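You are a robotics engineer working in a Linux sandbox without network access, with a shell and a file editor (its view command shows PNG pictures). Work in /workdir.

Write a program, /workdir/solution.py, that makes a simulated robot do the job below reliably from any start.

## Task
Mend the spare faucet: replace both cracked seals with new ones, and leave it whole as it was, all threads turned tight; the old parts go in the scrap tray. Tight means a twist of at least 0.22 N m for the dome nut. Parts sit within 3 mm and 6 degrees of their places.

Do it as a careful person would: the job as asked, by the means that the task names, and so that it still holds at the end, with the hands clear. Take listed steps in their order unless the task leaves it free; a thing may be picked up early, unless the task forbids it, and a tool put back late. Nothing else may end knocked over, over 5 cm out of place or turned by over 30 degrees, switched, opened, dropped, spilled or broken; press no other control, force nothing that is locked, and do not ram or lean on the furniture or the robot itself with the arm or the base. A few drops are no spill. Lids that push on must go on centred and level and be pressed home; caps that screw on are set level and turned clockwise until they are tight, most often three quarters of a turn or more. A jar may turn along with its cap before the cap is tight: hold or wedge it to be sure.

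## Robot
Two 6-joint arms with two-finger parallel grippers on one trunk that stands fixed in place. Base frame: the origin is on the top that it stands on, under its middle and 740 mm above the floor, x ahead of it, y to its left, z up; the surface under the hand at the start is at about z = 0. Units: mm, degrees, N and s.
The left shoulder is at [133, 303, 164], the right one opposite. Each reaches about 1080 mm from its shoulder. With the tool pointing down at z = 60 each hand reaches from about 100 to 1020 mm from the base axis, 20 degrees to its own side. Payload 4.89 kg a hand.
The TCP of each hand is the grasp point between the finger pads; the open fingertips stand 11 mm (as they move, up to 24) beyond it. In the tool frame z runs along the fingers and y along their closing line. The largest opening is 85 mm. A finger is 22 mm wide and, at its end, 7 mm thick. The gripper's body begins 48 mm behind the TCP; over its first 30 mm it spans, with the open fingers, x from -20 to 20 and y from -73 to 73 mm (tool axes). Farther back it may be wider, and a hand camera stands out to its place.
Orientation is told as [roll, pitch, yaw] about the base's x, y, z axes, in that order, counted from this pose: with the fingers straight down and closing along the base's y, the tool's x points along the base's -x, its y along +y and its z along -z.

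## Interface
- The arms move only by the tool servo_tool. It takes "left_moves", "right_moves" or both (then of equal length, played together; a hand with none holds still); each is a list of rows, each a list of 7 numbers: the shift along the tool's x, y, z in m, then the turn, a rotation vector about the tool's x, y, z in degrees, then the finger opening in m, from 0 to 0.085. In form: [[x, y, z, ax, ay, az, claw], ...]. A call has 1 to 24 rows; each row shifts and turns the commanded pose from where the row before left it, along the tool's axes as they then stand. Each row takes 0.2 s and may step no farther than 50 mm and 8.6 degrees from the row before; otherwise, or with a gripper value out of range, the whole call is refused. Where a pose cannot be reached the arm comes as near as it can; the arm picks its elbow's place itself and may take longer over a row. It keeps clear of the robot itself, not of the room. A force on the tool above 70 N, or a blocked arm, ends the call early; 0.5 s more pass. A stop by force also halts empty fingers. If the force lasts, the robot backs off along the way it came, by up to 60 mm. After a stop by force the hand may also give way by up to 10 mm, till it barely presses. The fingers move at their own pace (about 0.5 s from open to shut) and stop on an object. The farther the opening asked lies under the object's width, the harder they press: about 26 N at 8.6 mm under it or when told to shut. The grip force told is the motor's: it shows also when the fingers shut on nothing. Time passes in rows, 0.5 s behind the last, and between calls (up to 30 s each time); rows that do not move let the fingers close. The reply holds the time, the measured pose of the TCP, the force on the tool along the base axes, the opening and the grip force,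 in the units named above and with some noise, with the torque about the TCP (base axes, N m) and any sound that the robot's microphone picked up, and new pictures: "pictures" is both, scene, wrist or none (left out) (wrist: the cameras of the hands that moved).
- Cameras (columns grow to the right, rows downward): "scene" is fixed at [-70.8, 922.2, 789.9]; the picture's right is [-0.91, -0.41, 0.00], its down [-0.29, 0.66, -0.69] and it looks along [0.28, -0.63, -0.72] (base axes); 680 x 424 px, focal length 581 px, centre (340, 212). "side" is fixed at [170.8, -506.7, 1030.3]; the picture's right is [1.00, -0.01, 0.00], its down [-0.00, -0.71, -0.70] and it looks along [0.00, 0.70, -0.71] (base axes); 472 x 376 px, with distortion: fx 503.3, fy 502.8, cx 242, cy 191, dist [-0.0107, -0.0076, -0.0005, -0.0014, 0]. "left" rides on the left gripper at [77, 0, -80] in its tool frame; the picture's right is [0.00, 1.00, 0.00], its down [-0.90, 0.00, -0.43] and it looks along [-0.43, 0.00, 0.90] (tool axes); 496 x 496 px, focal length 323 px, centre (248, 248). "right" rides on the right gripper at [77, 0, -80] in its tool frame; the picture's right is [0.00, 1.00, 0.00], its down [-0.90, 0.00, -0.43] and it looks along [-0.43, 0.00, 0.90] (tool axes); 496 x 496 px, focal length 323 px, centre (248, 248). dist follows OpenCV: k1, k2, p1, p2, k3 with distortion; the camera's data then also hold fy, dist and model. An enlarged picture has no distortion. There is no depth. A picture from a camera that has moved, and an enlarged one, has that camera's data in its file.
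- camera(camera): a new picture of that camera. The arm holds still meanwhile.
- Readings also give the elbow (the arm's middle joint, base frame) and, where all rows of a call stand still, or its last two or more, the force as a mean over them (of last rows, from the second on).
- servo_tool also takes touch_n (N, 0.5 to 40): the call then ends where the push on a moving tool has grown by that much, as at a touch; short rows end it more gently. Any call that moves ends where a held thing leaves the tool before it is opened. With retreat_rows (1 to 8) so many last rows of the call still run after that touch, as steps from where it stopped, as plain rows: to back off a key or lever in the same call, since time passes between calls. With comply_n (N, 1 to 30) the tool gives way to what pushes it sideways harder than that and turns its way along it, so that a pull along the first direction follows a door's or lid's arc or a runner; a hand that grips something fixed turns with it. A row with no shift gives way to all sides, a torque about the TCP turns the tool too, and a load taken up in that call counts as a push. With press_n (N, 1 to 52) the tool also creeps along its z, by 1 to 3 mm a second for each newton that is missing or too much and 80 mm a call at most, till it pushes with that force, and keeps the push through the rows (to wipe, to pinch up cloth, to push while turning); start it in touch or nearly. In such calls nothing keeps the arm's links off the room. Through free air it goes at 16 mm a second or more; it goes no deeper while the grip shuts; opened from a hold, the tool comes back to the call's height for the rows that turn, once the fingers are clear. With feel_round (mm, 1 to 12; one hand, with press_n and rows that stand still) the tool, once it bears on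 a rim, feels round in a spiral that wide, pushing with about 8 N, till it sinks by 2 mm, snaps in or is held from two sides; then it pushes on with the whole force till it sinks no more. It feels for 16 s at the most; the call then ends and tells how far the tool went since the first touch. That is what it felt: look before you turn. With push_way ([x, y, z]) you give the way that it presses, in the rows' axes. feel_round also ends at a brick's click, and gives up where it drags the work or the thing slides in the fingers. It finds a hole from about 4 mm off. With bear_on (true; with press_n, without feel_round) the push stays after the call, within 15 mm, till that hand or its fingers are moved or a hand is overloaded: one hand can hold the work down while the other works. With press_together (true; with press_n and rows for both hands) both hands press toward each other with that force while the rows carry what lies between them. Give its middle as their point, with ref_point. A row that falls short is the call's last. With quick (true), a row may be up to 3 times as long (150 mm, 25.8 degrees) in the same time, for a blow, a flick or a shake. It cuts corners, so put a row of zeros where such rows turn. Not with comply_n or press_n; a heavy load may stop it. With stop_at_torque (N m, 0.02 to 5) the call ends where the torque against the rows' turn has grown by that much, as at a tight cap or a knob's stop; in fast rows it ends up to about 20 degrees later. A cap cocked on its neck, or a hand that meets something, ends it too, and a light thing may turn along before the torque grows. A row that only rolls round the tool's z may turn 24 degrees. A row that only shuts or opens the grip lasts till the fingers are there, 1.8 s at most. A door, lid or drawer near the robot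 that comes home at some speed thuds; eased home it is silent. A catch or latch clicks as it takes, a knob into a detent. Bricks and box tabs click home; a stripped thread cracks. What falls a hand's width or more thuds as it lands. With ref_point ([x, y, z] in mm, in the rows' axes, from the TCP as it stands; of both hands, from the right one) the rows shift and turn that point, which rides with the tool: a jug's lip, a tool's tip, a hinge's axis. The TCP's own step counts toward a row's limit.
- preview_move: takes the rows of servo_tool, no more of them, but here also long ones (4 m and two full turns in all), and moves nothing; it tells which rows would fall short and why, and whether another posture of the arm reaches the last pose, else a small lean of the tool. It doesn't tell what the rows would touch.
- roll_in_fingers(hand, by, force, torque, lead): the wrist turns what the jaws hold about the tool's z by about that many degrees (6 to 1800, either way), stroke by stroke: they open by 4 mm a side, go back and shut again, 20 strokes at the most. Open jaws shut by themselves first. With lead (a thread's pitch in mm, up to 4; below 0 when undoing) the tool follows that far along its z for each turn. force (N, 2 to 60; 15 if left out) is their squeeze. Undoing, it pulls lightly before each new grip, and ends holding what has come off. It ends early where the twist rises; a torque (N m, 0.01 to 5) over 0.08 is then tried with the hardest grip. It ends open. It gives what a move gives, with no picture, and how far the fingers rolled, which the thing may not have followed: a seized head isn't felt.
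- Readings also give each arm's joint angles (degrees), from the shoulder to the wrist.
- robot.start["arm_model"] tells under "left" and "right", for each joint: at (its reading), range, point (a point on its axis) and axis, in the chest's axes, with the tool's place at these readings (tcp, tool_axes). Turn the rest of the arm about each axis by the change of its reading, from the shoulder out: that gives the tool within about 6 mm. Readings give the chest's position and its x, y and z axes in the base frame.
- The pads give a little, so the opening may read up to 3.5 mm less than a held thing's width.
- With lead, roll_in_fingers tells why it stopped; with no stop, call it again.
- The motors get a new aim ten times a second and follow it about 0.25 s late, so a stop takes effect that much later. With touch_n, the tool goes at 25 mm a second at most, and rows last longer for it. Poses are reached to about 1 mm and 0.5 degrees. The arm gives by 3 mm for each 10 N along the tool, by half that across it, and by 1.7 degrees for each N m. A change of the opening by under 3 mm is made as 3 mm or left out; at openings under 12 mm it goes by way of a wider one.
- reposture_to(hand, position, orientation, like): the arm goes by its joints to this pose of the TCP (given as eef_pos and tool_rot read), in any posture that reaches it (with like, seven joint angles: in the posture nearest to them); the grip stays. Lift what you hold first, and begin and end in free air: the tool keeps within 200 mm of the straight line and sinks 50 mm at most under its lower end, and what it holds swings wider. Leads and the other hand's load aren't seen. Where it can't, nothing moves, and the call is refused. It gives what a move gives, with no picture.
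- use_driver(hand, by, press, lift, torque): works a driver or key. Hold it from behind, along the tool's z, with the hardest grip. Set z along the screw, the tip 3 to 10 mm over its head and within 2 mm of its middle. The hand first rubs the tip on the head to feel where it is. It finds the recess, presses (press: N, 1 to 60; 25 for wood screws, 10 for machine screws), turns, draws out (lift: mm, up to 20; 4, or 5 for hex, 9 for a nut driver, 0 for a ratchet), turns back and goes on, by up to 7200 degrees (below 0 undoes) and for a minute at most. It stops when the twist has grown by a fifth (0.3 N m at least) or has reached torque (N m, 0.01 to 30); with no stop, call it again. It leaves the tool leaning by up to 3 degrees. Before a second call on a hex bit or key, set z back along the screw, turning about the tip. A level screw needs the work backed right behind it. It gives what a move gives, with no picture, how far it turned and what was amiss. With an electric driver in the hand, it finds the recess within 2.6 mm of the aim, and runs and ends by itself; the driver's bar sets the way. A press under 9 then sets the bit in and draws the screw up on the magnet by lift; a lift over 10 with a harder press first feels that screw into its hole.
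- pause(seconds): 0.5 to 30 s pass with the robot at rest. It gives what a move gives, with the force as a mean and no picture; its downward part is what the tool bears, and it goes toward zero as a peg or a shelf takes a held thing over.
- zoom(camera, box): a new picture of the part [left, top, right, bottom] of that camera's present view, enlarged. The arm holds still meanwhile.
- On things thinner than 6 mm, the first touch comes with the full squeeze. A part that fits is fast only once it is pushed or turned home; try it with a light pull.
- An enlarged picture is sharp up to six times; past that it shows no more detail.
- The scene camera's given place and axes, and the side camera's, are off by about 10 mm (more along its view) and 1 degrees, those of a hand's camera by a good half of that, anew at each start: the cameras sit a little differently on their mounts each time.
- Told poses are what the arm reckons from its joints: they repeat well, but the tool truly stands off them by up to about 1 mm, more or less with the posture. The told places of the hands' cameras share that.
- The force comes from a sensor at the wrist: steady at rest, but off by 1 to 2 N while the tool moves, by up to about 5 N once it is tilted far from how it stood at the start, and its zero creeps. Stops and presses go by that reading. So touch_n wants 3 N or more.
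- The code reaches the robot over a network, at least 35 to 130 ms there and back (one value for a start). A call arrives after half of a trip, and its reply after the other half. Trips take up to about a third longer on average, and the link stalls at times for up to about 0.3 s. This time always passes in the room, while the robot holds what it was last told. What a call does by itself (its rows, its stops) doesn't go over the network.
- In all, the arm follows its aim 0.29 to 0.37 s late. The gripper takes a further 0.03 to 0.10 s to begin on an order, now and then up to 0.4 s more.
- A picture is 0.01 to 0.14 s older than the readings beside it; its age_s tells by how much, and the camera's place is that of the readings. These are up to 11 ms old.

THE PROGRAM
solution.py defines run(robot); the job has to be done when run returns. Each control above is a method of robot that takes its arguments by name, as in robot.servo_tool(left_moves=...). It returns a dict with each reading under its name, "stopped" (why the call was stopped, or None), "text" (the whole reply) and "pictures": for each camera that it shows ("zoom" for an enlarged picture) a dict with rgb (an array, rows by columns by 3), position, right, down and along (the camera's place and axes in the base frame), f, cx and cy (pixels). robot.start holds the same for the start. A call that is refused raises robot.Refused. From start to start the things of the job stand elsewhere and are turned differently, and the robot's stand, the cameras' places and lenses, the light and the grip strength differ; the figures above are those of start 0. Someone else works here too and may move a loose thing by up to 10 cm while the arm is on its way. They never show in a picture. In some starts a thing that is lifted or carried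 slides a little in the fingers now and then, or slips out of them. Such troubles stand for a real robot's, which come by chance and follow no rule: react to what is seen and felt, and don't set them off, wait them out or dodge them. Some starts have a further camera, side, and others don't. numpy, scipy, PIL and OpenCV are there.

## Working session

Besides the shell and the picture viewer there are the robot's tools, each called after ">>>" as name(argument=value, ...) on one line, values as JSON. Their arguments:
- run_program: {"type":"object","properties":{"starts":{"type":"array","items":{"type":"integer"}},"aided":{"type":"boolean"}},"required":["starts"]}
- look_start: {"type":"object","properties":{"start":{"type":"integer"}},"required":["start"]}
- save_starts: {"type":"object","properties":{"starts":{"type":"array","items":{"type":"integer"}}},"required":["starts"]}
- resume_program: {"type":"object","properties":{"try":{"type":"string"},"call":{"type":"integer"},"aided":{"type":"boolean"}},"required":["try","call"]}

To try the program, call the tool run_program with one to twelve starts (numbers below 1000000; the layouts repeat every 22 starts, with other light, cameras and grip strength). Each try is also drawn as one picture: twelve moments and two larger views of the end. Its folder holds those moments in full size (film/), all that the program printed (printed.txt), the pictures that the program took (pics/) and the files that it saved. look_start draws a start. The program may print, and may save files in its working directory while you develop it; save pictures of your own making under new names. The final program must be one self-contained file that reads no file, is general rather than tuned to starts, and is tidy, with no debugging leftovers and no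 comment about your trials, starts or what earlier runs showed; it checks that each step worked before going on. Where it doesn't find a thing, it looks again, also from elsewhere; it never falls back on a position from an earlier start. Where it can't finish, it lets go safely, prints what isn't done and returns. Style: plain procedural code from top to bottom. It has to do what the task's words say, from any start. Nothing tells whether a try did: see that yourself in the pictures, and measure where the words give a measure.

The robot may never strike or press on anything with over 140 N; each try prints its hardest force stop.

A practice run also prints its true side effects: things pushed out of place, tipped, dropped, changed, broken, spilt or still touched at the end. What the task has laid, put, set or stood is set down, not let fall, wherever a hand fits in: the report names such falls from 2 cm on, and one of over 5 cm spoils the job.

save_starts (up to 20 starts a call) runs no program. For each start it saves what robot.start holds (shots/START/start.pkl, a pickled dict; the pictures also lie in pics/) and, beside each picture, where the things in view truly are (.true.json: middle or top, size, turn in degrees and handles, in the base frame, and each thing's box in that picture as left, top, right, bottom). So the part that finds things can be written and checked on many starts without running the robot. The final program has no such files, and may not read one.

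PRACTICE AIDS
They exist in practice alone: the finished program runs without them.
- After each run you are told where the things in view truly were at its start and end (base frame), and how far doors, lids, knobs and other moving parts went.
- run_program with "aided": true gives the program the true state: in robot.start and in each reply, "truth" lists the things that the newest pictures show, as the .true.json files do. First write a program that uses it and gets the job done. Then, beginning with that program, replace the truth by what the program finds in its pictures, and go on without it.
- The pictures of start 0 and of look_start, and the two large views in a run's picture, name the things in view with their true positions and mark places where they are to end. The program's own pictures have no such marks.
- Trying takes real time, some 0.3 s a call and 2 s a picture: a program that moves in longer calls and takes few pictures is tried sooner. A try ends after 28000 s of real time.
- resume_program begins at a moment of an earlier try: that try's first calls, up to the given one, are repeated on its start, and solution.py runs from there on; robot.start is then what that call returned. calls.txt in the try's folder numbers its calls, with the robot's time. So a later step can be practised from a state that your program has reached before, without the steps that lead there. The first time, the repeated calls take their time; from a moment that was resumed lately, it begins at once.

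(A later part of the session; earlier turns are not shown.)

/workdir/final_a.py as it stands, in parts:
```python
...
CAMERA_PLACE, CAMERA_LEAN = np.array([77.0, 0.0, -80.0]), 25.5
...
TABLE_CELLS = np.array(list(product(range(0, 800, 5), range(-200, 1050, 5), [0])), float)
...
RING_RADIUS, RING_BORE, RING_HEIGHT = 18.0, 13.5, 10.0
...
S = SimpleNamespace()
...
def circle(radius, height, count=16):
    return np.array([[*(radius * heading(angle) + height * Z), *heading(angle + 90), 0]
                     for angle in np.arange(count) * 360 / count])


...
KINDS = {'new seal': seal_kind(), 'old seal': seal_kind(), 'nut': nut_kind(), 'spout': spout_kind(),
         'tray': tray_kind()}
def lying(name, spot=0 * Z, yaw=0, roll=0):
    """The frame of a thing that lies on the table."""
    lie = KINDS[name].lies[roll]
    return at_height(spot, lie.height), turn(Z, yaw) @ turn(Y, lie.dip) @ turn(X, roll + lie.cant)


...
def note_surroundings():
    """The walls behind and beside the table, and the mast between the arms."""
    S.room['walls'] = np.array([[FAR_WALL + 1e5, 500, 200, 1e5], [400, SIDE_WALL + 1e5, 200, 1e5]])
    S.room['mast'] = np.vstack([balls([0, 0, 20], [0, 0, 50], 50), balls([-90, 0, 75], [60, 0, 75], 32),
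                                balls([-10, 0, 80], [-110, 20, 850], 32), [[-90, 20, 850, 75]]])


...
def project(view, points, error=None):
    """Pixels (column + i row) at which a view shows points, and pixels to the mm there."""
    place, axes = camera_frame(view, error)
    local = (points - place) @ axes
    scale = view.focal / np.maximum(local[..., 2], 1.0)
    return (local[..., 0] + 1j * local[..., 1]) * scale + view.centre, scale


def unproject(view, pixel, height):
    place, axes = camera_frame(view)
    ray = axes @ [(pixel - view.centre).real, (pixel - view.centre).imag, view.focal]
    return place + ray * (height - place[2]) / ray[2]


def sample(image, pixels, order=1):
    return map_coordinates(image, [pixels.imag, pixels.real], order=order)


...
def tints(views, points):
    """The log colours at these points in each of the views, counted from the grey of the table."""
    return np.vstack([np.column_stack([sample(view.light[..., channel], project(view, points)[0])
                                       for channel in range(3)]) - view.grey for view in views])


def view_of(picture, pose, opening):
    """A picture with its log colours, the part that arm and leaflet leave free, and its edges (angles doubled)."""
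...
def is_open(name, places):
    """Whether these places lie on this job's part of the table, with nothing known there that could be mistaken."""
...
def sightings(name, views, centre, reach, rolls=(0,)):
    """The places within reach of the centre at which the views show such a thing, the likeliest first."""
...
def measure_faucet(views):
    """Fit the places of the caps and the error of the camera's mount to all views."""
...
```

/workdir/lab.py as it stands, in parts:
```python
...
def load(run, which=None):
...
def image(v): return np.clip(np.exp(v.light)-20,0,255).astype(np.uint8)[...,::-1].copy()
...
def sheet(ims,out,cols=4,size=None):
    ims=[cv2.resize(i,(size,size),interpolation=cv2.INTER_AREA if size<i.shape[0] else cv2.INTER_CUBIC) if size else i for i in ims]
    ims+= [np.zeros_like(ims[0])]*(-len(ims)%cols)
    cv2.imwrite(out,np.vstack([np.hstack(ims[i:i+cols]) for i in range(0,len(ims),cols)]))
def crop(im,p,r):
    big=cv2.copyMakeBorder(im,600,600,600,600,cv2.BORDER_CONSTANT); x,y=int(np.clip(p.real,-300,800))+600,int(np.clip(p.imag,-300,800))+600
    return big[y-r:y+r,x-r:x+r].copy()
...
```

>>> run_program(starts=[174,175,176,177,178,179,180,181,182,183,184,185], aided=false)

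```text
start 174: the program ran to its end; ended at 988 s after 566 calls; force stops 0; side effects: none; picture: runs/086_start174/film.png
truly, at the start (base frame, mm): seal middle [365.0, 87.0, 5.0], turned -174.0 degrees; swivel spout middle [226.0, 455.0, 89.0], turned -114.0 degrees; seal middle [167.0, 227.0, 5.0], turned 115.0 degrees; dome nut middle [255.0, 520.0, 115.0], turned -90.0 degrees; cracked seal middle [255.0, 520.0, 97.0], turned -90.0 degrees; fix scrap top [288.0, 204.0, 4.0], turned -23.0 degrees; spares block middle [250.0, 45.0, 10.0], turned -90.0 degrees; scrap tray middle [288.0, 204.0, 11.0], turned -23.0 degrees; vent cap middle [315.0, -175.0, 8.0], turned -90.0 degrees; leaflet middle [572.0, 330.0, 133.0], turned -84.0 degrees; seedling pot middle [240.0, -215.0, 24.0], turned -90.0 degrees
truly, at the end (base frame, mm): seal middle [256.0, 520.0, 97.0], turned 110.0 degrees; swivel spout middle [225.0, 455.0, 89.0], turned -115.0 degrees; dome nut middle [255.0, 520.0, 115.0], turned -78.0 degrees; cracked seal middle [264.0, 207.0, 9.0], turned -75.0 degrees; cracked seal middle [308.0, 189.0, 9.0], turned -10.0 degrees; fix scrap top [288.0, 204.0, 4.0], turned -23.0 degrees; scrap tray middle [288.0, 204.0, 11.0], turned -23.0 degrees; leaflet middle [572.0, 330.0, 133.0], turned -84.0 degrees; spares block middle [250.0, 45.0, 10.0], turned -90.0 degrees; seedling pot middle [313.0, -335.0, 24.0], turned -90.0 degrees; seedling pot middle [313.0, -255.0, 24.0], turned -90.0 degrees; pot deck middle [435.0, -325.0, 13.0], turned -90.0 degrees; seedling pot middle [240.0, -375.0, 24.0], turned -90.0 degrees; seedling pot middle [240.0, -295.0, 24.0], turned -90.0 degrees; leaflet middle [629.0, -500.0, 133.0], turned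 -90.0 degrees
The faucet is mended.

start 175: the program ran to its end; ended at 930 s after 555 calls; force stops 0; side effects: none; picture: runs/086_start175/film.png
truly, at the start (base frame, mm): seal middle [97.0, 91.0, 5.0], turned 124.0 degrees; swivel spout middle [226.0, 455.0, 89.0], turned -114.0 degrees; seal middle [214.0, -73.0, 5.0], turned 0.0 degrees; dome nut middle [255.0, 520.0, 115.0], turned -90.0 degrees; cracked seal middle [255.0, 520.0, 97.0], turned -90.0 degrees; fix scrap top [226.0, 246.0, 4.0], turned -151.0 degrees; leaflet middle [455.0, 307.0, 133.0], turned -93.0 degrees; spares block middle [250.0, 45.0, 10.0], turned -90.0 degrees; scrap tray middle [226.0, 246.0, 11.0], turned -151.0 degrees
truly, at the end (base frame, mm): seal middle [255.0, 520.0, 49.0], turned 91.0 degrees; swivel spout middle [226.0, 455.0, 89.0], turned -115.0 degrees; seal middle [256.0, 520.0, 97.0], turned -63.0 degrees; dome nut middle [255.0, 520.0, 115.0], turned -25.0 degrees; cracked seal middle [207.0, 229.0, 9.0], turned -15.0 degrees; cracked seal middle [248.0, 252.0, 9.0], turned -60.0 degrees; fix scrap top [226.0, 246.0, 4.0], turned -151.0 degrees; scrap tray middle [226.0, 246.0, 11.0], turned -151.0 degrees; leaflet middle [455.0, 307.0, 133.0], turned -93.0 degrees; spares block middle [250.0, 45.0, 10.0], turned -90.0 degrees; seedling pot middle [313.0, -335.0, 24.0], turned -90.0 degrees; seedling pot middle [313.0, -255.0, 24.0], turned -90.0 degrees; pot deck middle [435.0, -325.0, 13.0], turned -90.0 degrees; seedling pot middle [240.0, -375.0, 24.0], turned -90.0 degrees; seedling pot middle [240.0, -295.0, 24.0], turned -90.0 degrees; leaflet middle [629.0, -500.0, 133.0], turned -90.0 degrees
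Trying to scrap the lower cracked seal: the fingers did not pass down the post
The faucet is mended.

start 176: the program ran to its end; ended at 857 s after 502 calls; force stops 0; side effects: none; picture: runs/086_start176/film.png
truly, at the start (base frame, mm): seal middle [78.0, 102.0, 5.0], turned 112.0 degrees; swivel spout middle [226.0, 455.0, 89.0], turned -114.0 degrees; seal middle [356.0, 307.0, 5.0], turned 36.0 degrees; dome nut middle [255.0, 520.0, 115.0], turned -90.0 degrees; cracked seal middle [255.0, 520.0, 97.0], turned -90.0 degrees; fix scrap top [138.0, 256.0, 4.0], turned -43.0 degrees; scrap tray middle [138.0, 256.0, 11.0], turned -43.0 degrees; spares block middle [250.0, 45.0, 10.0], turned -90.0 degrees; leaflet middle [577.0, 265.0, 133.0], turned -99.0 degrees; vent cap middle [315.0, -175.0, 8.0], turned -90.0 degrees
truly, at the end (base frame, mm): seal middle [256.0, 520.0, 97.0], turned 112.0 degrees; swivel spout middle [225.0, 455.0, 89.0], turned -115.0 degrees; seal middle [255.0, 519.0, 49.0], turned 52.0 degrees; dome nut middle [255.0, 520.0, 115.0], turned -93.0 degrees; cracked seal middle [118.0, 272.0, 9.0], turned 17.0 degrees; cracked seal middle [152.0, 236.0, 9.0], turned -15.0 degrees; fix scrap top [138.0, 256.0, 4.0], turned -43.0 degrees; scrap tray middle [138.0, 256.0, 11.0], turned -43.0 degrees; spares block middle [250.0, 45.0, 10.0], turned -90.0 degrees; seedling pot middle [313.0, -335.0, 24.0], turned -90.0 degrees; seedling pot middle [313.0, -255.0, 24.0], turned -90.0 degrees; leaflet middle [577.0, 265.0, 133.0], turned -99.0 degrees; pot deck middle [435.0, -325.0, 13.0], turned -90.0 degrees; seedling pot middle [240.0, -375.0, 24.0], turned -90.0 degrees; seedling pot middle [240.0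, -295.0, 24.0], turned -90.0 degrees; leaflet middle [629.0, -500.0, 133.0], turned -90.0 degrees
The faucet is mended.

start 177: the program ran to its end; ended at 893 s after 502 calls; force stops 0; side effects: none; picture: runs/086_start177/film.png
truly, at the start (base frame, mm): seal middle [445.0, 573.0, 5.0], turned -29.0 degrees; swivel spout middle [226.0, 555.0, 89.0], turned -114.0 degrees; seal middle [226.0, 7.0, 5.0], turned 22.0 degrees; dome nut middle [255.0, 620.0, 115.0], turned -90.0 degrees; cracked seal middle [255.0, 620.0, 97.0], turned -90.0 degrees; fix scrap top [205.0, 379.0, 4.0], turned 96.0 degrees; leaflet middle [503.0, 315.0, 133.0], turned -89.0 degrees; scrap tray middle [205.0, 379.0, 11.0], turned 96.0 degrees; vent cap middle [315.0, -75.0, 8.0], turned -90.0 degrees; seedling pot middle [313.0, -155.0, 24.0], turned -90.0 degrees; seedling pot middle [240.0, -115.0, 24.0], turned -90.0 degrees; spares block middle [250.0, 145.0, 10.0], turned -90.0 degrees; seedling pot middle [240.0, -195.0, 24.0], turned -90.0 degrees; seedling pot middle [313.0, -235.0, 24.0], turned -90.0 degrees; pot deck middle [435.0, -225.0, 13.0], turned -90.0 degrees
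truly, at the end (base frame, mm): seal middle [256.0, 620.0, 97.0], turned -43.0 degrees; swivel spout middle [227.0, 555.0, 89.0], turned -113.0 degrees; seal middle [255.0, 619.0, 49.0], turned 14.0 degrees; dome nut middle [255.0, 620.0, 115.0], turned -5.0 degrees; cracked seal middle [207.0, 404.0, 9.0], turned -115.0 degrees; cracked seal middle [212.0, 351.0, 9.0], turned -139.0 degrees; fix scrap top [206.0, 378.0, 4.0], turned 95.0 degrees; scrap tray middle [206.0, 378.0, 11.0], turned 95.0 degrees; leaflet middle [503.0, 315.0, 133.0], turned -89.0 degrees; spares block middle [250.0, 145.0, 10.0], turned -90.0 degrees; leaflet middle [630.0, -400.0, 133.0], turned -90.0 degrees; seedling pot middle [313.0, -235.0, 24.0], turned -90.0 degrees; propagator trough middle [270.0, -440.0, 30.0], turned -90.0 degrees; seedling pot middle [240.0, -275.0, 24.0], turned -90.0 degrees; pot deck middle [435.0, -225.0, 13.0], turned -90.0 degrees
Trying to put the dome nut on: the nut is not in the fingers
The faucet is mended.

start 178: the program ran to its end; ended at 990 s after 535 calls; force stops 0; side effects: none; picture: runs/086_start178/film.png
truly, at the start (base frame, mm): seal middle [391.0, 203.0, 5.0], turned -143.0 degrees; swivel spout middle [226.0, 455.0, 89.0], turned -114.0 degrees; seal middle [360.0, 386.0, 5.0], turned -31.0 degrees; dome nut middle [255.0, 520.0, 115.0], turned -90.0 degrees; cracked seal middle [255.0, 520.0, 97.0], turned -90.0 degrees; fix scrap top [147.0, 213.0, 4.0], turned -99.0 degrees; spares block middle [250.0, 45.0, 10.0], turned -90.0 degrees; leaflet middle [571.0, 267.0, 133.0], turned -83.0 degrees; vent cap middle [315.0, -175.0, 8.0], turned -90.0 degrees; scrap tray middle [147.0, 213.0, 11.0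], turned -99.0 degrees
truly, at the end (base frame, mm): seal middle [255.0, 520.0, 49.0], turned -153.0 degrees; swivel spout middle [226.0, 455.0, 89.0], turned -115.0 degrees; seal middle [256.0, 520.0, 97.0], turned -80.0 degrees; dome nut middle [255.0, 520.0, 115.0], turned -54.0 degrees; cracked seal middle [156.0, 236.0, 9.0], turned 17.0 degrees; cracked seal middle [148.0, 189.0, 9.0], turned -25.0 degrees; fix scrap top [147.0, 212.0, 4.0], turned -99.0 degrees; scrap tray middle [147.0, 212.0, 11.0], turned -99.0 degrees; spares block middle [250.0, 45.0, 10.0], turned -90.0 degrees; leaflet middle [571.0, 267.0, 133.0], turned -83.0 degrees; seedling pot middle [313.0, -335.0, 24.0], turned -90.0 degrees; seedling pot middle [313.0, -255.0, 24.0], turned -90.0 degrees; pot deck middle [435.0, -325.0, 13.0], turned -90.0 degrees; seedling pot middle [240.0, -375.0, 24.0], turned -90.0 degrees; seedling pot middle [240.0, -295.0, 24.0], turned -90.0 degrees; leaflet middle [629.0, -500.0, 133.0], turned -90.0 degrees
Trying to take the spout off: the spout is not in the fingers
The faucet is mended.

start 179: the program ran to its end; ended at 866 s after 501 calls; force stops 1, the hardest at 70 N; side effects: none; picture: runs/086_start179/film.png
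truly, at the start (base frame, mm): seal middle [342.0, 36.0, 5.0], turned -170.0 degrees; swivel spout middle [226.0, 455.0, 89.0], turned -114.0 degrees; seal middle [146.0, 144.0, 5.0], turned -133.0 degrees; dome nut middle [255.0, 520.0, 115.0], turned -90.0 degrees; leaflet middle [423.0, 327.0, 133.0], turned -94.0 degrees; scrap tray middle [162.0, 296.0, 11.0], turned -8.0 degrees; spares block middle [250.0, 45.0, 10.0], turned -90.0 degrees
truly, at the end (base frame, mm): seal middle [256.0, 520.0, 97.0], turned 142.0 degrees; swivel spout middle [226.0, 455.0, 89.0], turned -114.0 degrees; seal middle [255.0, 519.0, 49.0], turned -175.0 degrees; dome nut middle [255.0, 520.0, 115.0], turned 102.0 degrees; cracked seal middle [137.0, 297.0, 9.0], turned -75.0 degrees; cracked seal middle [184.0, 289.0, 9.0], turned -43.0 degrees; fix scrap top [162.0, 296.0, 4.0], turned -8.0 degrees; scrap tray middle [162.0, 296.0, 11.0], turned -8.0 degrees; leaflet middle [423.0, 327.0, 133.0], turned -94.0 degrees; spares block middle [250.0, 45.0, 10.0], turned -90.0 degrees; seedling pot middle [313.0, -335.0, 24.0], turned -90.0 degrees; seedling pot middle [313.0, -255.0, 24.0], turned -90.0 degrees; pot deck middle [435.0, -325.0, 13.0], turned -90.0 degrees; seedling pot middle [240.0, -375.0, 24.0], turned -90.0 degrees; seedling pot middle [240.0, -295.0, 24.0], turned -90.0 degrees; leaflet middle [629.0, -500.0, 133.0], turned -90.0 degrees
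The faucet is mended.

start 180: the program ran to its end; ended at 912 s after 535 calls; force stops 0; side effects: none; picture: runs/086_start180/film.png
truly, at the start (base frame, mm): seal middle [106.0, 59.0, 5.0], turned -153.0 degrees; swivel spout middle [226.0, 455.0, 89.0], turned -114.0 degrees; seal middle [147.0, 155.0, 5.0], turned -96.0 degrees; dome nut middle [255.0, 520.0, 115.0], turned -90.0 degrees; cracked seal middle [255.0, 520.0, 97.0], turned -90.0 degrees; fix scrap top [219.0, 295.0, 4.0], turned 76.0 degrees; leaflet middle [463.0, 326.0, 133.0], turned -72.0 degrees; spares block middle [250.0, 45.0, 10.0], turned -90.0 degrees; vent cap middle [315.0, -175.0, 8.0], turned -90.0 degrees; scrap tray middle [219.0, 295.0, 11.0], turned 76.0 degrees
truly, at the end (base frame, mm): seal middle [256.0, 520.0, 97.0], turned 165.0 degrees; swivel spout middle [225.0, 455.0, 89.0], turned -115.0 degrees; seal middle [255.0, 519.0, 49.0], turned -144.0 degrees; dome nut middle [255.0, 520.0, 115.0], turned 168.0 degrees; cracked seal middle [230.0, 318.0, 9.0], turned -59.0 degrees; cracked seal middle [221.0, 270.0, 9.0], turned -33.0 degrees; fix scrap top [220.0, 295.0, 4.0], turned 76.0 degrees; scrap tray middle [220.0, 295.0, 11.0], turned 76.0 degrees; leaflet middle [463.0, 326.0, 133.0], turned -72.0 degrees; spares block middle [250.0, 45.0, 10.0], turned -90.0 degrees; seedling pot middle [313.0, -335.0, 24.0], turned -90.0 degrees; seedling pot middle [313.0, -255.0, 24.0], turned -90.0 degrees; pot deck middle [435.0, -325.0, 13.0], turned -90.0 degrees; seedling pot middle [240.0, -375.0, 24.0], turned -90.0 degrees; seedling pot middle [240.0, -295.0, 24.0], turned -90.0 degrees; leaflet middle [629.0, -500.0, 133.0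], turned -90.0 degrees
Trying to take the spout off: the spout is not in the fingers
The faucet is mended.

start 181: the program ran to its end; ended at 1310 s after 715 calls; force stops 0; side effects: fix nut on the floor; picture: runs/086_start181/film.png
truly, at the start (base frame, mm): seal middle [99.0, 157.0, 5.0], turned -112.0 degrees; swivel spout middle [226.0, 455.0, 89.0], turned -114.0 degrees; seal middle [58.0, 274.0, 5.0], turned -44.0 degrees; dome nut middle [255.0, 520.0, 115.0], turned -90.0 degrees; cracked seal middle [255.0, 520.0, 97.0], turned -90.0 degrees; fix scrap top [301.0, 252.0, 4.0], turned -132.0 degrees; spares block middle [250.0, 45.0, 10.0], turned -90.0 degrees; scrap tray middle [301.0, 252.0, 11.0], turned -132.0 degrees; leaflet middle [504.0, 267.0, 133.0], turned -93.0 degrees; vent cap middle [315.0, -175.0, 8.0], turned -90.0 degrees; seedling pot middle [240.0, -215.0, 24.0], turned -90.0 degrees; seedling pot middle [313.0, -255.0, 24.0], turned -90.0 degrees
truly, at the end (base frame, mm): seal middle [255.0, 520.0, 49.0], turned -76.0 degrees; swivel spout middle [305.0, 469.0, 87.0], turned -46.0 degrees; seal middle [58.0, 274.0, 5.0], turned -44.0 degrees; dome nut middle [-1509.0, -2145.0, -726.0], turned -98.0 degrees; cracked seal middle [290.0, 231.0, 9.0], turned -75.0 degrees; cracked seal middle [322.0, 265.0, 9.0], turned -17.0 degrees; fix scrap top [301.0, 252.0, 4.0], turned -132.0 degrees; scrap tray middle [301.0, 252.0, 11.0], turned -132.0 degrees; leaflet middle [504.0, 267.0, 133.0], turned -93.0 degrees; spares block middle [250.0, 45.0, 10.0], turned -90.0 degrees; seedling pot middle [313.0, -335.0, 24.0], turned -90.0 degrees; seedling pot middle [313.0, -255.0, 24.0], turned -90.0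 degrees; pot deck middle [435.0, -325.0, 13.0], turned -90.0 degrees; seedling pot middle [240.0, -375.0, 24.0], turned -90.0 degrees; seedling pot middle [240.0, -295.0, 24.0], turned -90.0 degrees; leaflet middle [630.0, -500.0, 133.0], turned -90.0 degrees
Trying to take the dome nut off: the nut is not in the fingers
Trying to fit the lower new seal: the new seal is not in the fingers
Trying to fit the upper new seal: the new seal is nowhere to be seen
Trying to fit the upper new seal: the new seal is nowhere to be seen
Trying to fit the upper new seal: the new seal is nowhere to be seen
Trying to fit the upper new seal: the new seal is nowhere to be seen
Trying to fit the upper new seal: the new seal is nowhere to be seen
Trying to fit the upper new seal: the new seal is nowhere to be seen
Not done: fit the upper new seal; put the dome nut on; tighten the dome nut; check the scrap tray; take the hand away

start 182: the program ran to its end; ended at 1101 s after 579 calls; force stops 0; side effects: none; picture: runs/086_start182/film.png
truly, at the start (base frame, mm): seal middle [333.0, 39.0, 5.0], turned 118.0 degrees; swivel spout middle [226.0, 555.0, 89.0], turned -114.0 degrees; seal middle [347.0, 164.0, 5.0], turned -50.0 degrees; dome nut middle [255.0, 620.0, 115.0], turned -90.0 degrees; cracked seal middle [255.0, 620.0, 97.0], turned -90.0 degrees; fix scrap top [315.0, 302.0, 4.0], turned 167.0 degrees; vent cap middle [315.0, -75.0, 8.0], turned -90.0 degrees; spares block middle [250.0, 145.0, 10.0], turned -90.0 degrees; seedling pot middle [240.0, -115.0, 24.0], turned -90.0 degrees; seedling pot middle [313.0, -155.0, 24.0], turned -90.0 degrees
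truly, at the end (base frame, mm): seal middle [256.0, 620.0, 97.0], turned 83.0 degrees; swivel spout middle [227.0, 554.0, 89.0], turned -114.0 degrees; seal middle [255.0, 619.0, 49.0], turned -57.0 degrees; dome nut middle [255.0, 620.0, 115.0], turned -175.0 degrees; cracked seal middle [290.0, 303.0, 9.0], turned -75.0 degrees; cracked seal middle [335.0, 293.0, 9.0], turned -74.0 degrees; fix scrap top [315.0, 302.0, 4.0], turned 167.0 degrees; scrap tray middle [315.0, 302.0, 11.0], turned 167.0 degrees; spares block middle [250.0, 145.0, 10.0], turned -90.0 degrees; leaflet middle [517.0, 400.0, 133.0], turned -91.0 degrees; vent cap middle [315.0, -75.0, 8.0], turned -90.0 degrees; leaflet middle [630.0, -400.0, 133.0], turned -90.0 degrees; seedling pot middle [240.0, -115.0, 24.0], turned -90.0 degrees; seedling pot middle [313.0, -235.0, 24.0], turned -90.0 degrees; propagator trough middle [270.0, -440.0, 30.0], turned -90.0 degrees; seedling pot middle [240.0, -275.0, 24.0], turned -90.0 degrees
Trying to put the spout on: the spout is not in the fingers
Trying to put the spout on: the spout is not in the fingers
The faucet is mended.

start 183: the program ran to its end; ended at 738 s after 439 calls; force stops 0; side effects: none; picture: runs/086_start183/film.png
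truly, at the start (base frame, mm): seal middle [336.0, 232.0, 5.0], turned -139.0 degrees; swivel spout middle [226.0, 555.0, 89.0], turned -114.0 degrees; seal middle [325.0, 151.0, 5.0], turned 162.0 degrees; dome nut middle [255.0, 620.0, 115.0], turned -90.0 degrees; cracked seal middle [255.0, 620.0, 97.0], turned -90.0 degrees; fix scrap top [255.0, 396.0, 4.0], turned 82.0 degrees; vent cap middle [315.0, -75.0, 8.0], turned -90.0 degrees; spares block middle [250.0, 145.0, 10.0], turned -90.0 degrees; seedling pot middle [313.0, -155.0, 24.0], turned -90.0 degrees; seedling pot middle [240.0, -115.0, 24.0], turned -90.0 degrees; leaflet middle [524.0, 312.0, 133.0], turned -103.0 degrees; seedling pot middle [240.0, -195.0, 24.0], turned -90.0 degrees; seedling pot middle [313.0, -235.0, 24.0], turned -90.0 degrees; pot deck middle [435.0, -225.0, 13.0], turned -90.0 degrees
truly, at the end (base frame, mm): seal middle [256.0, 620.0, 97.0], turned 164.0 degrees; swivel spout middle [226.0, 555.0, 89.0], turned -114.0 degrees; seal middle [255.0, 619.0, 49.0], turned 155.0 degrees; dome nut middle [255.0, 620.0, 115.0], turned 156.0 degrees; cracked seal middle [257.0, 374.0, 9.0], turned -11.0 degrees; cracked seal middle [263.0, 421.0, 9.0], turned 174.0 degrees; fix scrap top [256.0, 396.0, 4.0], turned 82.0 degrees; scrap tray middle [256.0, 396.0, 11.0], turned 82.0 degrees; spares block middle [250.0, 145.0, 10.0], turned -90.0 degrees; leaflet middle [524.0, 312.0, 133.0], turned -103.0 degrees; leaflet middle [630.0, -400.0, 133.0], turned -90.0 degrees; seedling pot middle [313.0, -235.0, 24.0], turned -90.0 degrees; propagator trough middle [270.0, -440.0, 30.0], turned -90.0 degrees; seedling pot middle [240.0, -275.0, 24.0], turned -90.0 degrees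; pot deck middle [435.0, -225.0, 13.0], turned -90.0 degrees
The faucet is mended.

start 184: the program ran to its end; ended at 948 s after 566 calls; force stops 0; side effects: none; picture: runs/086_start184/film.png
truly, at the start (base frame, mm): seal middle [247.0, 336.0, 5.0], turned 76.0 degrees; swivel spout middle [226.0, 455.0, 89.0], turned -114.0 degrees; seal middle [334.0, 74.0, 5.0], turned -114.0 degrees; dome nut middle [255.0, 520.0, 115.0], turned -90.0 degrees; cracked seal middle [255.0, 520.0, 97.0], turned -90.0 degrees; fix scrap top [153.0, 208.0, 4.0], turned 72.0 degrees; leaflet middle [514.0, 345.0, 133.0], turned -111.0 degrees; spares block middle [250.0, 45.0, 10.0], turned -90.0 degrees; vent cap middle [315.0, -175.0, 8.0], turned -90.0 degrees; seedling pot middle [240.0, -215.0, 24.0], turned -90.0 degrees; scrap tray middle [153.0, 208.0, 11.0], turned 72.0 degrees; seedling pot middle [313.0, -255.0, 24.0], turned -90.0 degrees
truly, at the end (base frame, mm): seal middle [256.0, 520.0, 97.0], turned -23.0 degrees; swivel spout middle [226.0, 455.0, 89.0], turned -115.0 degrees; seal middle [255.0, 519.0, 49.0], turned -145.0 degrees; dome nut middle [255.0, 520.0, 115.0], turned 140.0 degrees; cracked seal middle [167.0, 228.0, 9.0], turned -133.0 degrees; cracked seal middle [150.0, 183.0, 9.0], turned -25.0 degrees; fix scrap top [154.0, 207.0, 4.0], turned 72.0 degrees; scrap tray middle [154.0, 207.0, 11.0], turned 72.0 degrees; spares block middle [250.0, 45.0, 10.0], turned -90.0 degrees; leaflet middle [514.0, 345.0, 133.0], turned -111.0 degrees; seedling pot middle [313.0, -335.0, 24.0], turned -90.0 degrees; seedling pot middle [313.0, -255.0, 24.0], turned -90.0 degrees; pot deck middle [435.0, -325.0, 13.0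], turned -90.0 degrees; seedling pot middle [240.0, -375.0, 24.0], turned -90.0 degrees; seedling pot middle [240.0, -295.0, 24.0], turned -90.0 degrees; leaflet middle [629.0, -500.0, 133.0], turned -90.0 degrees
The faucet is mended.

start 185: the program ran to its end; ended at 992 s after 593 calls; force stops 0; side effects: none; picture: runs/086_start185/film.png
truly, at the start (base frame, mm): seal middle [307.0, 328.0, 5.0], turned -157.0 degrees; swivel spout middle [226.0, 455.0, 89.0], turned -114.0 degrees; seal middle [238.0, 283.0, 5.0], turned 22.0 degrees; dome nut middle [255.0, 520.0, 115.0], turned -90.0 degrees; cracked seal middle [255.0, 520.0, 97.0], turned -90.0 degrees; fix scrap top [145.0, 167.0, 4.0], turned 100.0 degrees; leaflet middle [491.0, 316.0, 133.0], turned -90.0 degrees; spares block middle [250.0, 45.0, 10.0], turned -90.0 degrees; vent cap middle [315.0, -175.0, 8.0], turned -90.0 degrees
truly, at the end (base frame, mm): seal middle [256.0, 520.0, 97.0], turned -62.0 degrees; swivel spout middle [226.0, 455.0, 89.0], turned -115.0 degrees; seal middle [255.0, 520.0, 49.0], turned -25.0 degrees; dome nut middle [255.0, 520.0, 115.0], turned -25.0 degrees; cracked seal middle [146.0, 192.0, 9.0], turned -75.0 degrees; cracked seal middle [155.0, 144.0, 9.0], turned -25.0 degrees; fix scrap top [145.0, 167.0, 4.0], turned 100.0 degrees; scrap tray middle [145.0, 167.0, 11.0], turned 100.0 degrees; spares block middle [250.0, 45.0, 10.0], turned -90.0 degrees; leaflet middle [491.0, 316.0, 133.0], turned -90.0 degrees; seedling pot middle [313.0, -335.0, 24.0], turned -90.0 degrees; seedling pot middle [313.0, -255.0, 24.0], turned -90.0 degrees; pot deck middle [435.0, -325.0, 13.0], turned -90.0 degrees; seedling pot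 middle [240.0, -375.0, 24.0], turned -90.0 degrees; seedling pot middle [240.0, -295.0, 24.0], turned -90.0 degrees; leaflet middle [630.0, -500.0, 133.0], turned -90.0 degrees
The faucet is mended.
```

View /workdir/runs/086_start181/film.png

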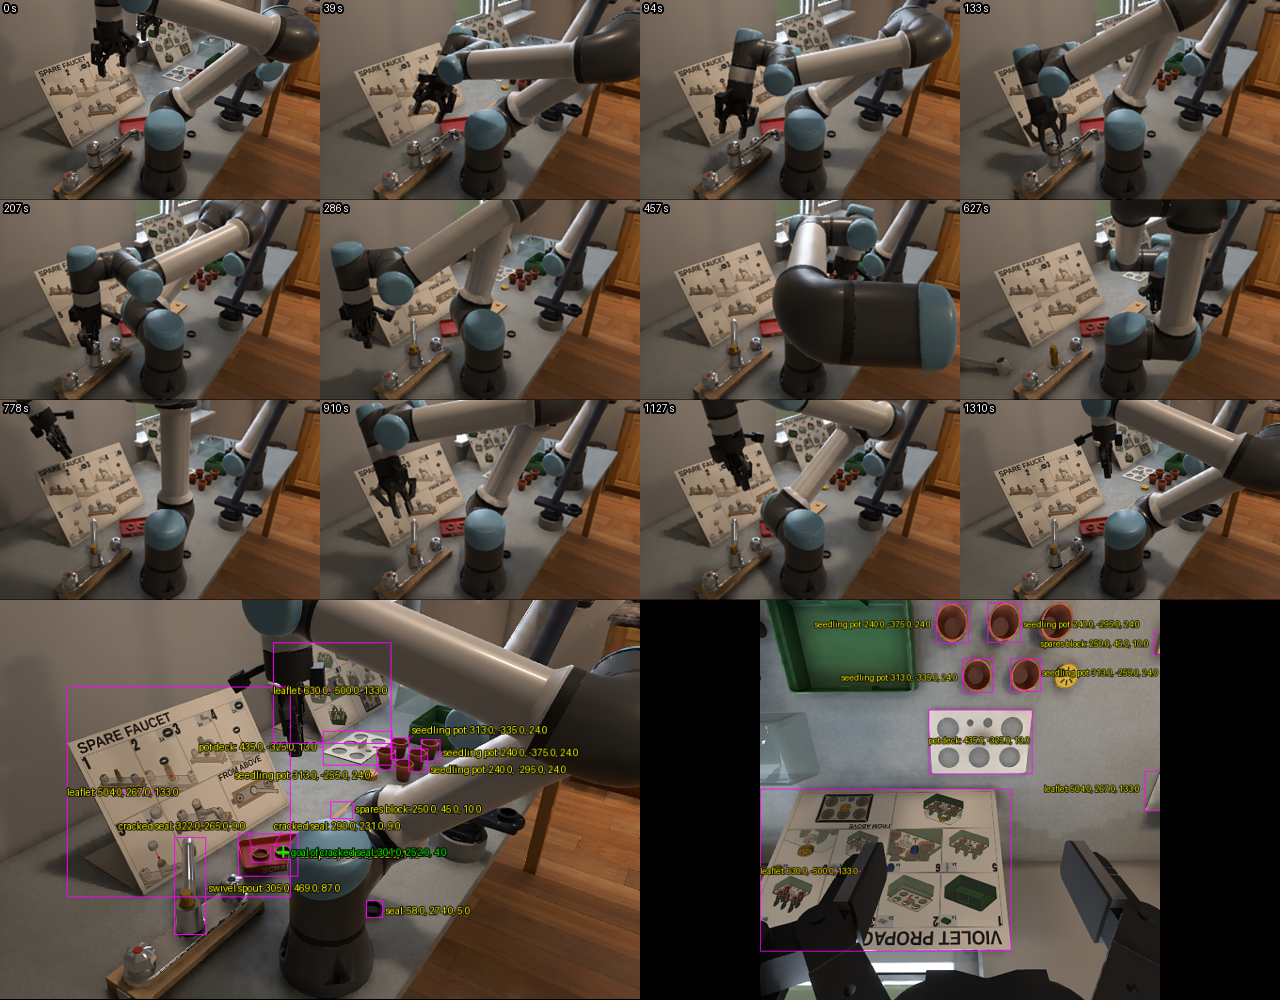

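```bash
cd /workdir && ls runs/086_start181 runs/086_start181/film; ls runs/086_start181/pics | wc -l; head -c 1500 runs/086_start181/calls.txt; cat lab.py | head -60
```

```text
runs/086_start181:
calls.txt
film
film.png
pics
printed.txt
solution.py

runs/086_start181/film:
00_0s.png
01_39s.png
02_94s.png
03_133s.png
04_207s.png
05_286s.png
06_457s.png
07_627s.png
08_778s.png
09_910s.png
10_1127s.png
11_1310s.png
408
1 3.1 s servo_tool
2 4.2 s servo_tool
3 7.4 s servo_tool
4 7.4 s camera
5 9.8 s servo_tool
6 9.8 s camera
7 12.6 s servo_tool
8 12.6 s camera
9 15.0 s servo_tool
10 15.0 s camera
11 17.8 s servo_tool
12 17.8 s camera
13 21.0 s servo_tool
14 21.0 s camera
15 23.8 s servo_tool
16 23.9 s camera
17 32.1 s servo_tool
18 32.1 s camera
19 35.3 s servo_tool
20 35.4 s camera
21 38.6 s servo_tool
22 38.6 s camera
23 44.3 s servo_tool
24 46.8 s servo_tool
25 46.8 s camera
26 48.4 s servo_tool
27 48.5 s camera
28 53.3 s servo_tool
29 53.3 s camera
30 65.3 s servo_tool
31 65.3 s camera
32 67.4 s servo_tool
33 67.4 s camera
34 69.8 s servo_tool
35 69.8 s camera
36 72.2 s servo_tool
37 76.8 s servo_tool
38 77.7 s servo_tool
39 79.8 s servo_tool
40 80.9 s servo_tool
41 82.0 s servo_tool
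42 83.1 s servo_tool
43 84.0 s servo_tool
44 85.1 s servo_tool
45 86.0 s servo_tool
46 87.1 s servo_tool
47 88.2 s servo_tool
48 89.3 s servo_tool
49 90.8 s servo_tool
50 93.9 s servo_tool
51 94.8 s servo_tool
52 97.1 s servo_tool
53 98.2 s servo_tool
54 99.3 s servo_tool
55 100.4 s servo_tool
56 101.3 s servo_tool
57 102.4 s servo_tool
58 103.3 s servo_tool
59 104.4 s servo_tool
60 105.3 s servo_tool
61 106.4 s servo_tool
62 107.3 s servo_tool
63 112.2 s servo_tool
64 113.3 s servo_tool
65 114.4 s servo_tool
66 115.5 s servo_tool
67 116.6 s servo_tool
68 119.0 s servo_tool
69 120.0 s servo_tool
70 121.8 s servo_tool
71 122.9 s servo_tool
72 123.8 s servo_tool
73 124.9 s servo_tool
74 125.8 s servo_tool
75 12import pickle, sys, glob, json, time, os
from PIL import Image
for f in ('core','things','motion','sight','task'): exec(open(f'src/{f}.py').read())
np.set_printoptions(precision=1, suppress=True, linewidth=200)
def log(*a): pass
def trace(o): pass
def named(T, name): return [t for t in T if t['name'] == name]
def cen(t): return np.array(t.get('centre',t.get('top')),float)
def run_dir(k): return sorted(glob.glob(f'runs/{k}*'))
def load(run, which=None):
    K=pickle.load(open(f'{run}/views.pkl','rb')); S.mount_error=K[-1]['mount']; S.shoulder=np.array([60,420,164.1]); S.room=K[-1]['room']
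    F=[f for f in sorted(glob.glob(f'{run}/pics/*_left.png'), key=lambda f:int(os.path.basename(f).split('_')[0])) if not f.endswith('/000_left.png')]
    if len(F)>len(K):
        P=[np.array(json.load(open(f[:-4]+'.json'))['position']) for f in F]; G=[]; j=0
        for k in K:
            while np.abs(P[j]-k['picture']['position']).max()>0.15: j+=1
            G.append(F[j]); j+=1
        F=G
    V=[]
    for i,(k,f) in enumerate(zip(K,F)):
        k['file']=f
        if which is None or i in which:
            k['picture']['rgb']=np.array(Image.open(f).convert('RGB')); V.append(view_of(k['picture'],k['pose'],k['opening']))
        else: V.append(None)
    return K,V
def image(v): return np.clip(np.exp(v.light)-20,0,255).astype(np.uint8)[...,::-1].copy()
def draw(v,outline,origin,yaw,im=None,col=(0,255,0)):
    if im is None: im=image(v)
    o=turned(outline,turn(Z,yaw),origin); px,sc=project(v,o[:,:3]); w=project(v,o[:,:3]+o[:,3:6])[0]-px; w/=abs(w); px=px+1j*w*sc*o[:,6]
    for p in px:
        if abs(p)<2000: cv2.circle(im,(int(round(p.real)),int(round(p.imag))),1,col,-1)
    return im
def sheet(ims,out,cols=4,size=None):
    ims=[cv2.resize(i,(size,size),interpolation=cv2.INTER_AREA if size<i.shape[0] else cv2.INTER_CUBIC) if size else i for i in ims]
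    ims+= [np.zeros_like(ims[0])]*(-len(ims)%cols)
    cv2.imwrite(out,np.vstack([np.hstack(ims[i:i+cols]) for i in range(0,len(ims),cols)]))
def crop(im,p,r):
    big=cv2.copyMakeBorder(im,600,600,600,600,cv2.BORDER_CONSTANT); x,y=int(np.clip(p.real,-300,800))+600,int(np.clip(p.imag,-300,800))+600
    return big[y-r:y+r,x-r:x+r].copy()
def why(pose, opening, ignore=(), load=None):
    joints = joints_for(pose)
    if joints is None: return 'noIK'
    near, arm = arm_shape(joints)
    fingers, hand = (placed(shape, *pose) for shape in hand_shape(opening))
    moving = np.vstack([fingers, hand] + ([] if load is None else [placed(load, *pose)]))
    d={'self':gap(moving, near) - 24,'table':(hand[:, 2] - hand[:, 3]).min()}
    for name, shape in S.room.items():
        for part,b in (('shoulder',arm[:2]),('upper',arm[2:13]),('far',arm[13:])): d[name+'/'+part]=gap(b,shape)
        if name not in ignore: d[name+'/hand']=gap(moving,shape)
    return [(k,round(v)) for k,v in sorted(d.items(),key=lambda kv:kv[1])[:3]], round(joints[0])
def stage(run,k=-1):
    K,V=load(run,()); S.room=dict(K[k]['room']); S.post=at_height(S.room['post'][0],0); S.failures=0; S.home=S.spout_yaw=-114.; S.load=None
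    S.now={'left_eef_pos':[300,400,300],'left_tool_rot':[0,0,0]}; return K
def truth_of(start):
    T={}
    for f in sorted(glob.glob(f'shots/{start}/pics/*.true.json')):
        for t in json.load(open(f))['things']:
            if t['name']=='leaflet' and cen(t)[1]<0: continue
            T.setdefault((t['name'],tuple(np.round(cen(t)[:2]/20))),t)
    return list(T.values())
```

```bash
cd /workdir && ls runs/086_start181/pics | head -12; cat runs/086_start181/pics/004_left.json | head -c 900; echo; cat >> lab.py <<'E'

CAM_AXES = np.array([[0,1,0],[-np.cos(np.radians(CAMERA_LEAN)),0,-np.sin(np.radians(CAMERA_LEAN))],[-np.sin(np.radians(CAMERA_LEAN)),0,np.cos(np.radians(CAMERA_LEAN))]]).T
def plain_views(run, shoulder=(60,420,164.1), opening=85):
    """views of a run without views.pkl"""
    S.mount_error=np.zeros(6); S.shoulder=np.array(shoulder,float); S.room={}; S.failures=0; S.load=None
    F=[f for f in sorted(glob.glob(f'{run}/pics/*_left.png'), key=lambda f:int(os.path.basename(f).split('_')[0])) if not f.endswith('/000_left.png')]
    V=[]
    for f in F:
        p=json.load(open(f[:-4]+'.json')); p['rgb']=np.array(Image.open(f).convert('RGB'))
        ca=np.column_stack([p['right'],p['down'],p['along']]); ax=ca@CAM_AXES.T
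        u,_,vt=np.linalg.svd(ax); ax=u@vt
        pose=np.array(p['position'])-ax@CAMERA_PLACE, ax
        v=view_of(p,pose,opening); v.file=f; v.pose=pose; V.append(v)
    return V
E
python - <<'E'
import pickle,glob
for s in (5,49,159):
    for f in glob.glob(f'shots/{s}/start.pkl'):
        d=pickle.load(open(f,'rb')); print(s,d['chest position'],d['arm_model']['left']['point'][0])
E
```

```text
000_left.json
000_left.png
000_right.json
000_right.png
000_scene.json
000_scene.png
000_side.json
000_side.png
005_left.json
005_left.png
007_left.json
007_left.png

5 [0.2, -0.1, 164.0] [60.0, 420.0, 0.0]
49 [0.0, 0.1, 163.9] [60.0, 420.0, 0.0]cat: runs/086_start181/pics/004_left.json: No such file or directory
```

>>> save_starts(starts=[181])

```text
shots/181: start.pkl, pics/000_scene.true.json, pics/000_right.true.json, pics/000_left.true.json, pics/000_side.true.json
```

```bash
cd /workdir && cat > t29.py <<'E'
exec(open('lab.py').read())
d=pickle.load(open('shots/181/start.pkl','rb')); print(d['chest position'],d['arm_model']['left']['point'][0])
V=plain_views('runs/086_start181')
print(len(V))
note_surroundings()
S.bare=np.zeros(len(TABLE_CELLS),bool)
S.post=np.array([255.,520,0])
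try:
    measure_faucet(V[:7]+V[9:15])
except Trouble as t: print(t)
print(S.post,S.mount_error)
p=np.array([58.,274,5]); ims=[]
for i,v in enumerate(V):
    px,sc=project(v,p[None]); px=px[0]
    if 0<px.real<496 and 0<px.imag<496 and sc[0]<10:
        fr=sample(v.free,np.array([px]),0)[0]
        c=unproject(v,v.centre,0)
        print(i,os.path.basename(v.file),np.round(px),round(sc[0],2),fr,c[:2].round(), int(0.6*v.place[2]))
        ims.append(cv2.resize(crop(image(v),px,50),(200,200)))
print(is_open('new seal',p[None]))
sheet(ims[:40],'o.png',8)
E
python t29.py
```

```text
[0.1, 0.1, 164.1] [60.0, 420.0, 0.0]
200
[254.4 519.6   0. ] [-3.8  2.2  8.4 -0.1  0.3 -0.1]
1 007_left.png (153+489j) 0.77 0.0 [262. 560.] 302
4 015_left.png (116+298j) 0.64 1.0 [277. 298.] 311
5 017_left.png (85+108j) 0.64 1.0 [247.  -2.] 311
6 020_left.png (214+219j) 0.64 1.0 [ 98. 218.] 311
8 025_left.png (7+157j) 0.84 1.0 [238. 523.] 215
13 040_left.png (205+13j) 0.99 1.0 [298. 255.] 203
26 248_left.png (24+103j) 0.78 0.0 [161. 600.] 258
31 258_left.png (275+51j) 0.78 0.0 [262. 428.] 258
38 273_left.png (272+36j) 0.64 0.0 [261. 551.] 249
44 287_left.png (158+485j) 0.62 1.0 [475. 350.] 248
45 290_left.png (171+420j) 0.89 1.0 [276. 300.] 249
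46 292_left.png (106+258j) 1.2 1.0 [ 98. 162.] 169
47 294_left.png (107+241j) 1.19 1.0 [ 79. 157.] 149
48 296_left.png (106+259j) 1.2 1.0 [ 98. 162.] 169
49 298_left.png (107+241j) 1.19 1.0 [ 80. 157.] 149
53 308_left.png (268+291j) 0.75 1.0 [100. 223.] 249
54 311_left.png (241+243j) 1.22 1.0 [ 56. 268.] 166
55 315_left.png (248+240j) 1.22 1.0 [ 53. 283.] 145
56 317_left.png (446+383j) 0.99 0.0 [301. 256.] 203
59 357_left.png (389+49j) 0.99 1.0 [304. 252.] 203
60 359_left.png (427+1j) 1.24 1.0 [303. 250.] 163
62 381_left.png (364+205j) 0.99 1.0 [101. 155.] 204
63 383_left.png (407+192j) 1.33 1.0 [100. 155.] 152
64 385_left.png (421+195j) 1.45 1.0 [103. 155.] 133
65 388_left.png (458+199j) 1.77 1.0 [ 87. 155.] 118
66 404_left.png (365+203j) 0.99 1.0 [103. 156.] 203
74 466_left.png (249+245j) 0.99 1.0 [ 58. 271.] 203
75 468_left.png (249+244j) 0.78 1.0 [ 59. 271.] 248
76 470_left.png (140+137j) 0.78 1.0 [257. 272.] 258
77 472_left.png (98+285j) 0.78 0.0 [159. 444.] 258
78 474_left.png (359+357j) 0.77 0.0 [-144.  273.] 257
79 476_left.png (381+323j) 0.77 0.0 [-40. 101.] 257
80 478_left.png (373+175j) 0.73 1.0 [161. 102.] 249
82 483_left.png (58+110j) 0.69 0.0 [262. 548.] 248
85 489_left.png (280+54j) 0.9 0.0 [283. 298.] 248
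87 493_left.png (298+227j) 0.79 1.0 [102. 220.] 249
88 496_left.png (126+74j) 0.54 1.0 [263. 651.] 223
92 505_left.png (377+153j) 0.72 0.0 [283. 301.] 249
94 509_left.png (296+225j) 0.76 0.0 [103. 220.] 249
97 521_left.png (329+63j) 0.66 0.0 [255. 522.] 248
101 530_left.png (158+233j) 0.77 1.0 [153. 343.] 249
102 532_left.png (48+125j) 0.77 1.0 [352. 344.] 257
103 535_left.png (425+391j) 0.57 0.0 [255. 650.] 222
107 544_left.png (103+298j) 0.71 0.0 [277. 299.] 223
108 548_left.png (53+79j) 0.78 1.0 [245.  -1.] 257
109 550_left.png (209+214j) 0.77 1.0 [ 95. 219.] 258
114 560_left.png (75+264j) 0.79 1.0 [277. 297.] 249
115 563_left.png (219+210j) 0.73 1.0 [ 97. 218.] 223
117 574_left.png (6+143j) 0.84 0.0 [257. 516.] 248
118 576_left.png (41+158j) 0.72 1.0 [255. 518.] 249
122 584_left.png (162+209j) 0.78 0.0 [156. 345.] 257
123 586_left.png (84+74j) 0.78 1.0 [356. 345.] 257
124 588_left.png (126+75j) 0.54 1.0 [263. 651.] 223
128 596_left.png (421+227j) 0.78 1.0 [280. 303.] 249
129 598_left.png (395+458j) 0.77 1.0 [250.   2.] 258
130 602_left.png (216+288j) 0.78 1.0 [ 98. 221.] 258
132 607_left.png (105+75j) 0.67 0.0 [261. 549.] 249
135 613_left.png (175+68j) 0.89 0.0 [282. 299.] 249
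136 615_left.png (487+1j) 1.11 1.0 [252.  -1.] 223
137 617_left.png (282+208j) 0.83 1.0 [103. 219.] 223
140 631_left.png (331+62j) 0.66 0.0 [256. 523.] 249
144 639_left.png (157+232j) 0.77 1.0 [155. 343.] 249
145 641_left.png (45+123j) 0.78 1.0 [356. 344.] 258
146 644_left.png (425+392j) 0.57 0.0 [255. 650.] 222
150 654_left.png (103+299j) 0.71 0.0 [277. 298.] 223
151 657_left.png (51+78j) 0.78 1.0 [247.  -1.] 257
152 659_left.png (207+214j) 0.78 1.0 [ 97. 219.] 257
157 669_left.png (74+263j) 0.79 1.0 [277. 297.] 248
158 672_left.png (219+209j) 0.73 1.0 [ 98. 217.] 223
161 686_left.png (330+62j) 0.66 0.0 [256. 523.] 249
165 694_left.png (156+232j) 0.77 1.0 [156. 344.] 248
166 696_left.png (47+122j) 0.78 1.0 [355. 344.] 258
167 699_left.png (424+391j) 0.57 0.0 [255. 649.] 223
171 708_left.png (101+297j) 0.71 0.0 [279. 297.] 223
172 711_left.png (49+76j) 0.78 1.0 [249.  -3.] 257
173 714_left.png (205+212j) 0.78 1.0 [ 99. 216.] 257
178 724_left.png (415+181j) 0.81 1.0 [279. 304.] 249
179 726_left.png (402+361j) 0.61 0.0 [249.   5.] 223
180 728_left.png (289+275j) 0.74 1.0 [102. 221.] 223
182 739_left.png 210j 0.8 0.0 [255. 517.] 249
183 741_left.png (15+212j) 0.75 1.0 [255. 516.] 249
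186 748_left.png (156+233j) 0.78 0.0 [155. 344.] 258
187 750_left.png (64+135j) 0.71 1.0 [356. 344.] 248
191 758_left.png (80+309j) 0.82 1.0 [277. 298.] 249
192 760_left.png (50+78j) 0.78 1.0 [247.  -1.] 257
193 762_left.png (207+213j) 0.78 1.0 [ 97. 217.] 257
197 770_left.png (92+464j) 0.64 0.0 [477. 351.] 249
198 772_left.png (159+346j) 0.64 1.0 [278. 300.] 223
199 776_left.png (197+253j) 0.76 1.0 [ 97. 219.] 223
[ True]
```

```bash
cd /workdir && cat > t30.py <<'E'
exec(open('lab.py').read())
V=plain_views('runs/086_start181')
note_surroundings()
S.bare=np.zeros(len(TABLE_CELLS),bool)
S.post=np.array([255.,520,0])
measure_faucet(V[:7]+V[9:15])
p=np.array([58.,274,5])
ims=[]
for I in ([53],[54,55],[74],[75],[46,47]):
    vs=[V[i] for i in I]
    c=p if I[0]!=46 else np.array([99.,157,0])
    for name in ('nut','new seal'):
        fs=sightings(name,vs,c,24,list(KINDS[name].lies))
        print(I,name,[(f.origin.round(),f.roll,round(f.score,2)) for f in fs])
        for fit in fs[:1]:
            foot, axes = lying(name, fit.origin, fit.yaw, fit.roll)
            wall = np.vstack([circle((RING_RADIUS + RING_BORE) / 2, height, 24)[:, :3] for height in (5, RING_HEIGHT)])
            wall = tints(vs, foot + wall @ axes.T)
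            table = tints(vs, fit.origin + circle(RING_RADIUS + 12, 0, 24)[:, :3])
            print('    ',np.median(wall),np.quantile(table,[.06,.5]))
    for v in vs: ims.append(cv2.resize(crop(image(v),project(v,c[None])[0][0],60),(300,300),interpolation=cv2.INTER_CUBIC))
sheet(ims,'o.png',4)
E
python t30.py; grep -n "" runs/086_start181/calls.txt | sed -n 215,235p
```

```text
[53] nut [(array([ 60., 265.,   0.]), 180, np.float64(0.61)), (array([ 68., 266.,   0.]), 90, np.float64(0.35))]
     -0.9196291 [-0.8 -0.2]
[53] new seal [(array([ 57., 274.,   0.]), 0, np.float64(0.73)), (array([ 56., 279.,   0.]), 90, np.float64(0.59)), (array([ 55., 277.,   0.]), 90, np.float64(0.59))]
     -0.96288383 [-0.4 -0.2]
[54, 55] nut []
[54, 55] new seal [(array([ 57., 274.,   0.]), 0, np.float64(0.7))]
     -0.89143825 [-0.4 -0.2]
[74] nut []
[74] new seal [(array([ 57., 274.,   0.]), 0, np.float64(0.72))]
     -0.68286145 [-0.1 -0. ]
[75] nut []
[75] new seal [(array([ 58., 275.,   0.]), 0, np.float64(0.75)), (array([ 52., 279.,   0.]), 90, np.float64(0.44)), (array([ 52., 280.,   0.]), 90, np.float64(0.44))]
     -0.5327046 [0.3 0.4]
[46, 47] nut []
[46, 47] new seal [(array([ 99., 157.,   0.]), 0, np.float64(0.8))]
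     -0.6517954 [-0.2  0.2]
215:215 347.3 s camera
216:216 349.7 s servo_tool
217:217 349.7 s camera
218:218 351.7 s servo_tool
219:219 351.7 s camera
220:220 354.5 s servo_tool
221:221 354.5 s camera
222:222 358.2 s servo_tool
223:223 358.2 s camera
224:224 361.4 s servo_tool
225:225 361.4 s camera
226:226 365.0 s servo_tool
227:227 365.0 s camera
228:228 367.8 s servo_tool
229:229 367.8 s camera
230:230 371.7 s servo_tool
231:231 371.7 s camera
232:232 374.5 s servo_tool
233:233 374.5 s camera
234:234 378.0 s servo_tool
235:235 378.0 s camera
```

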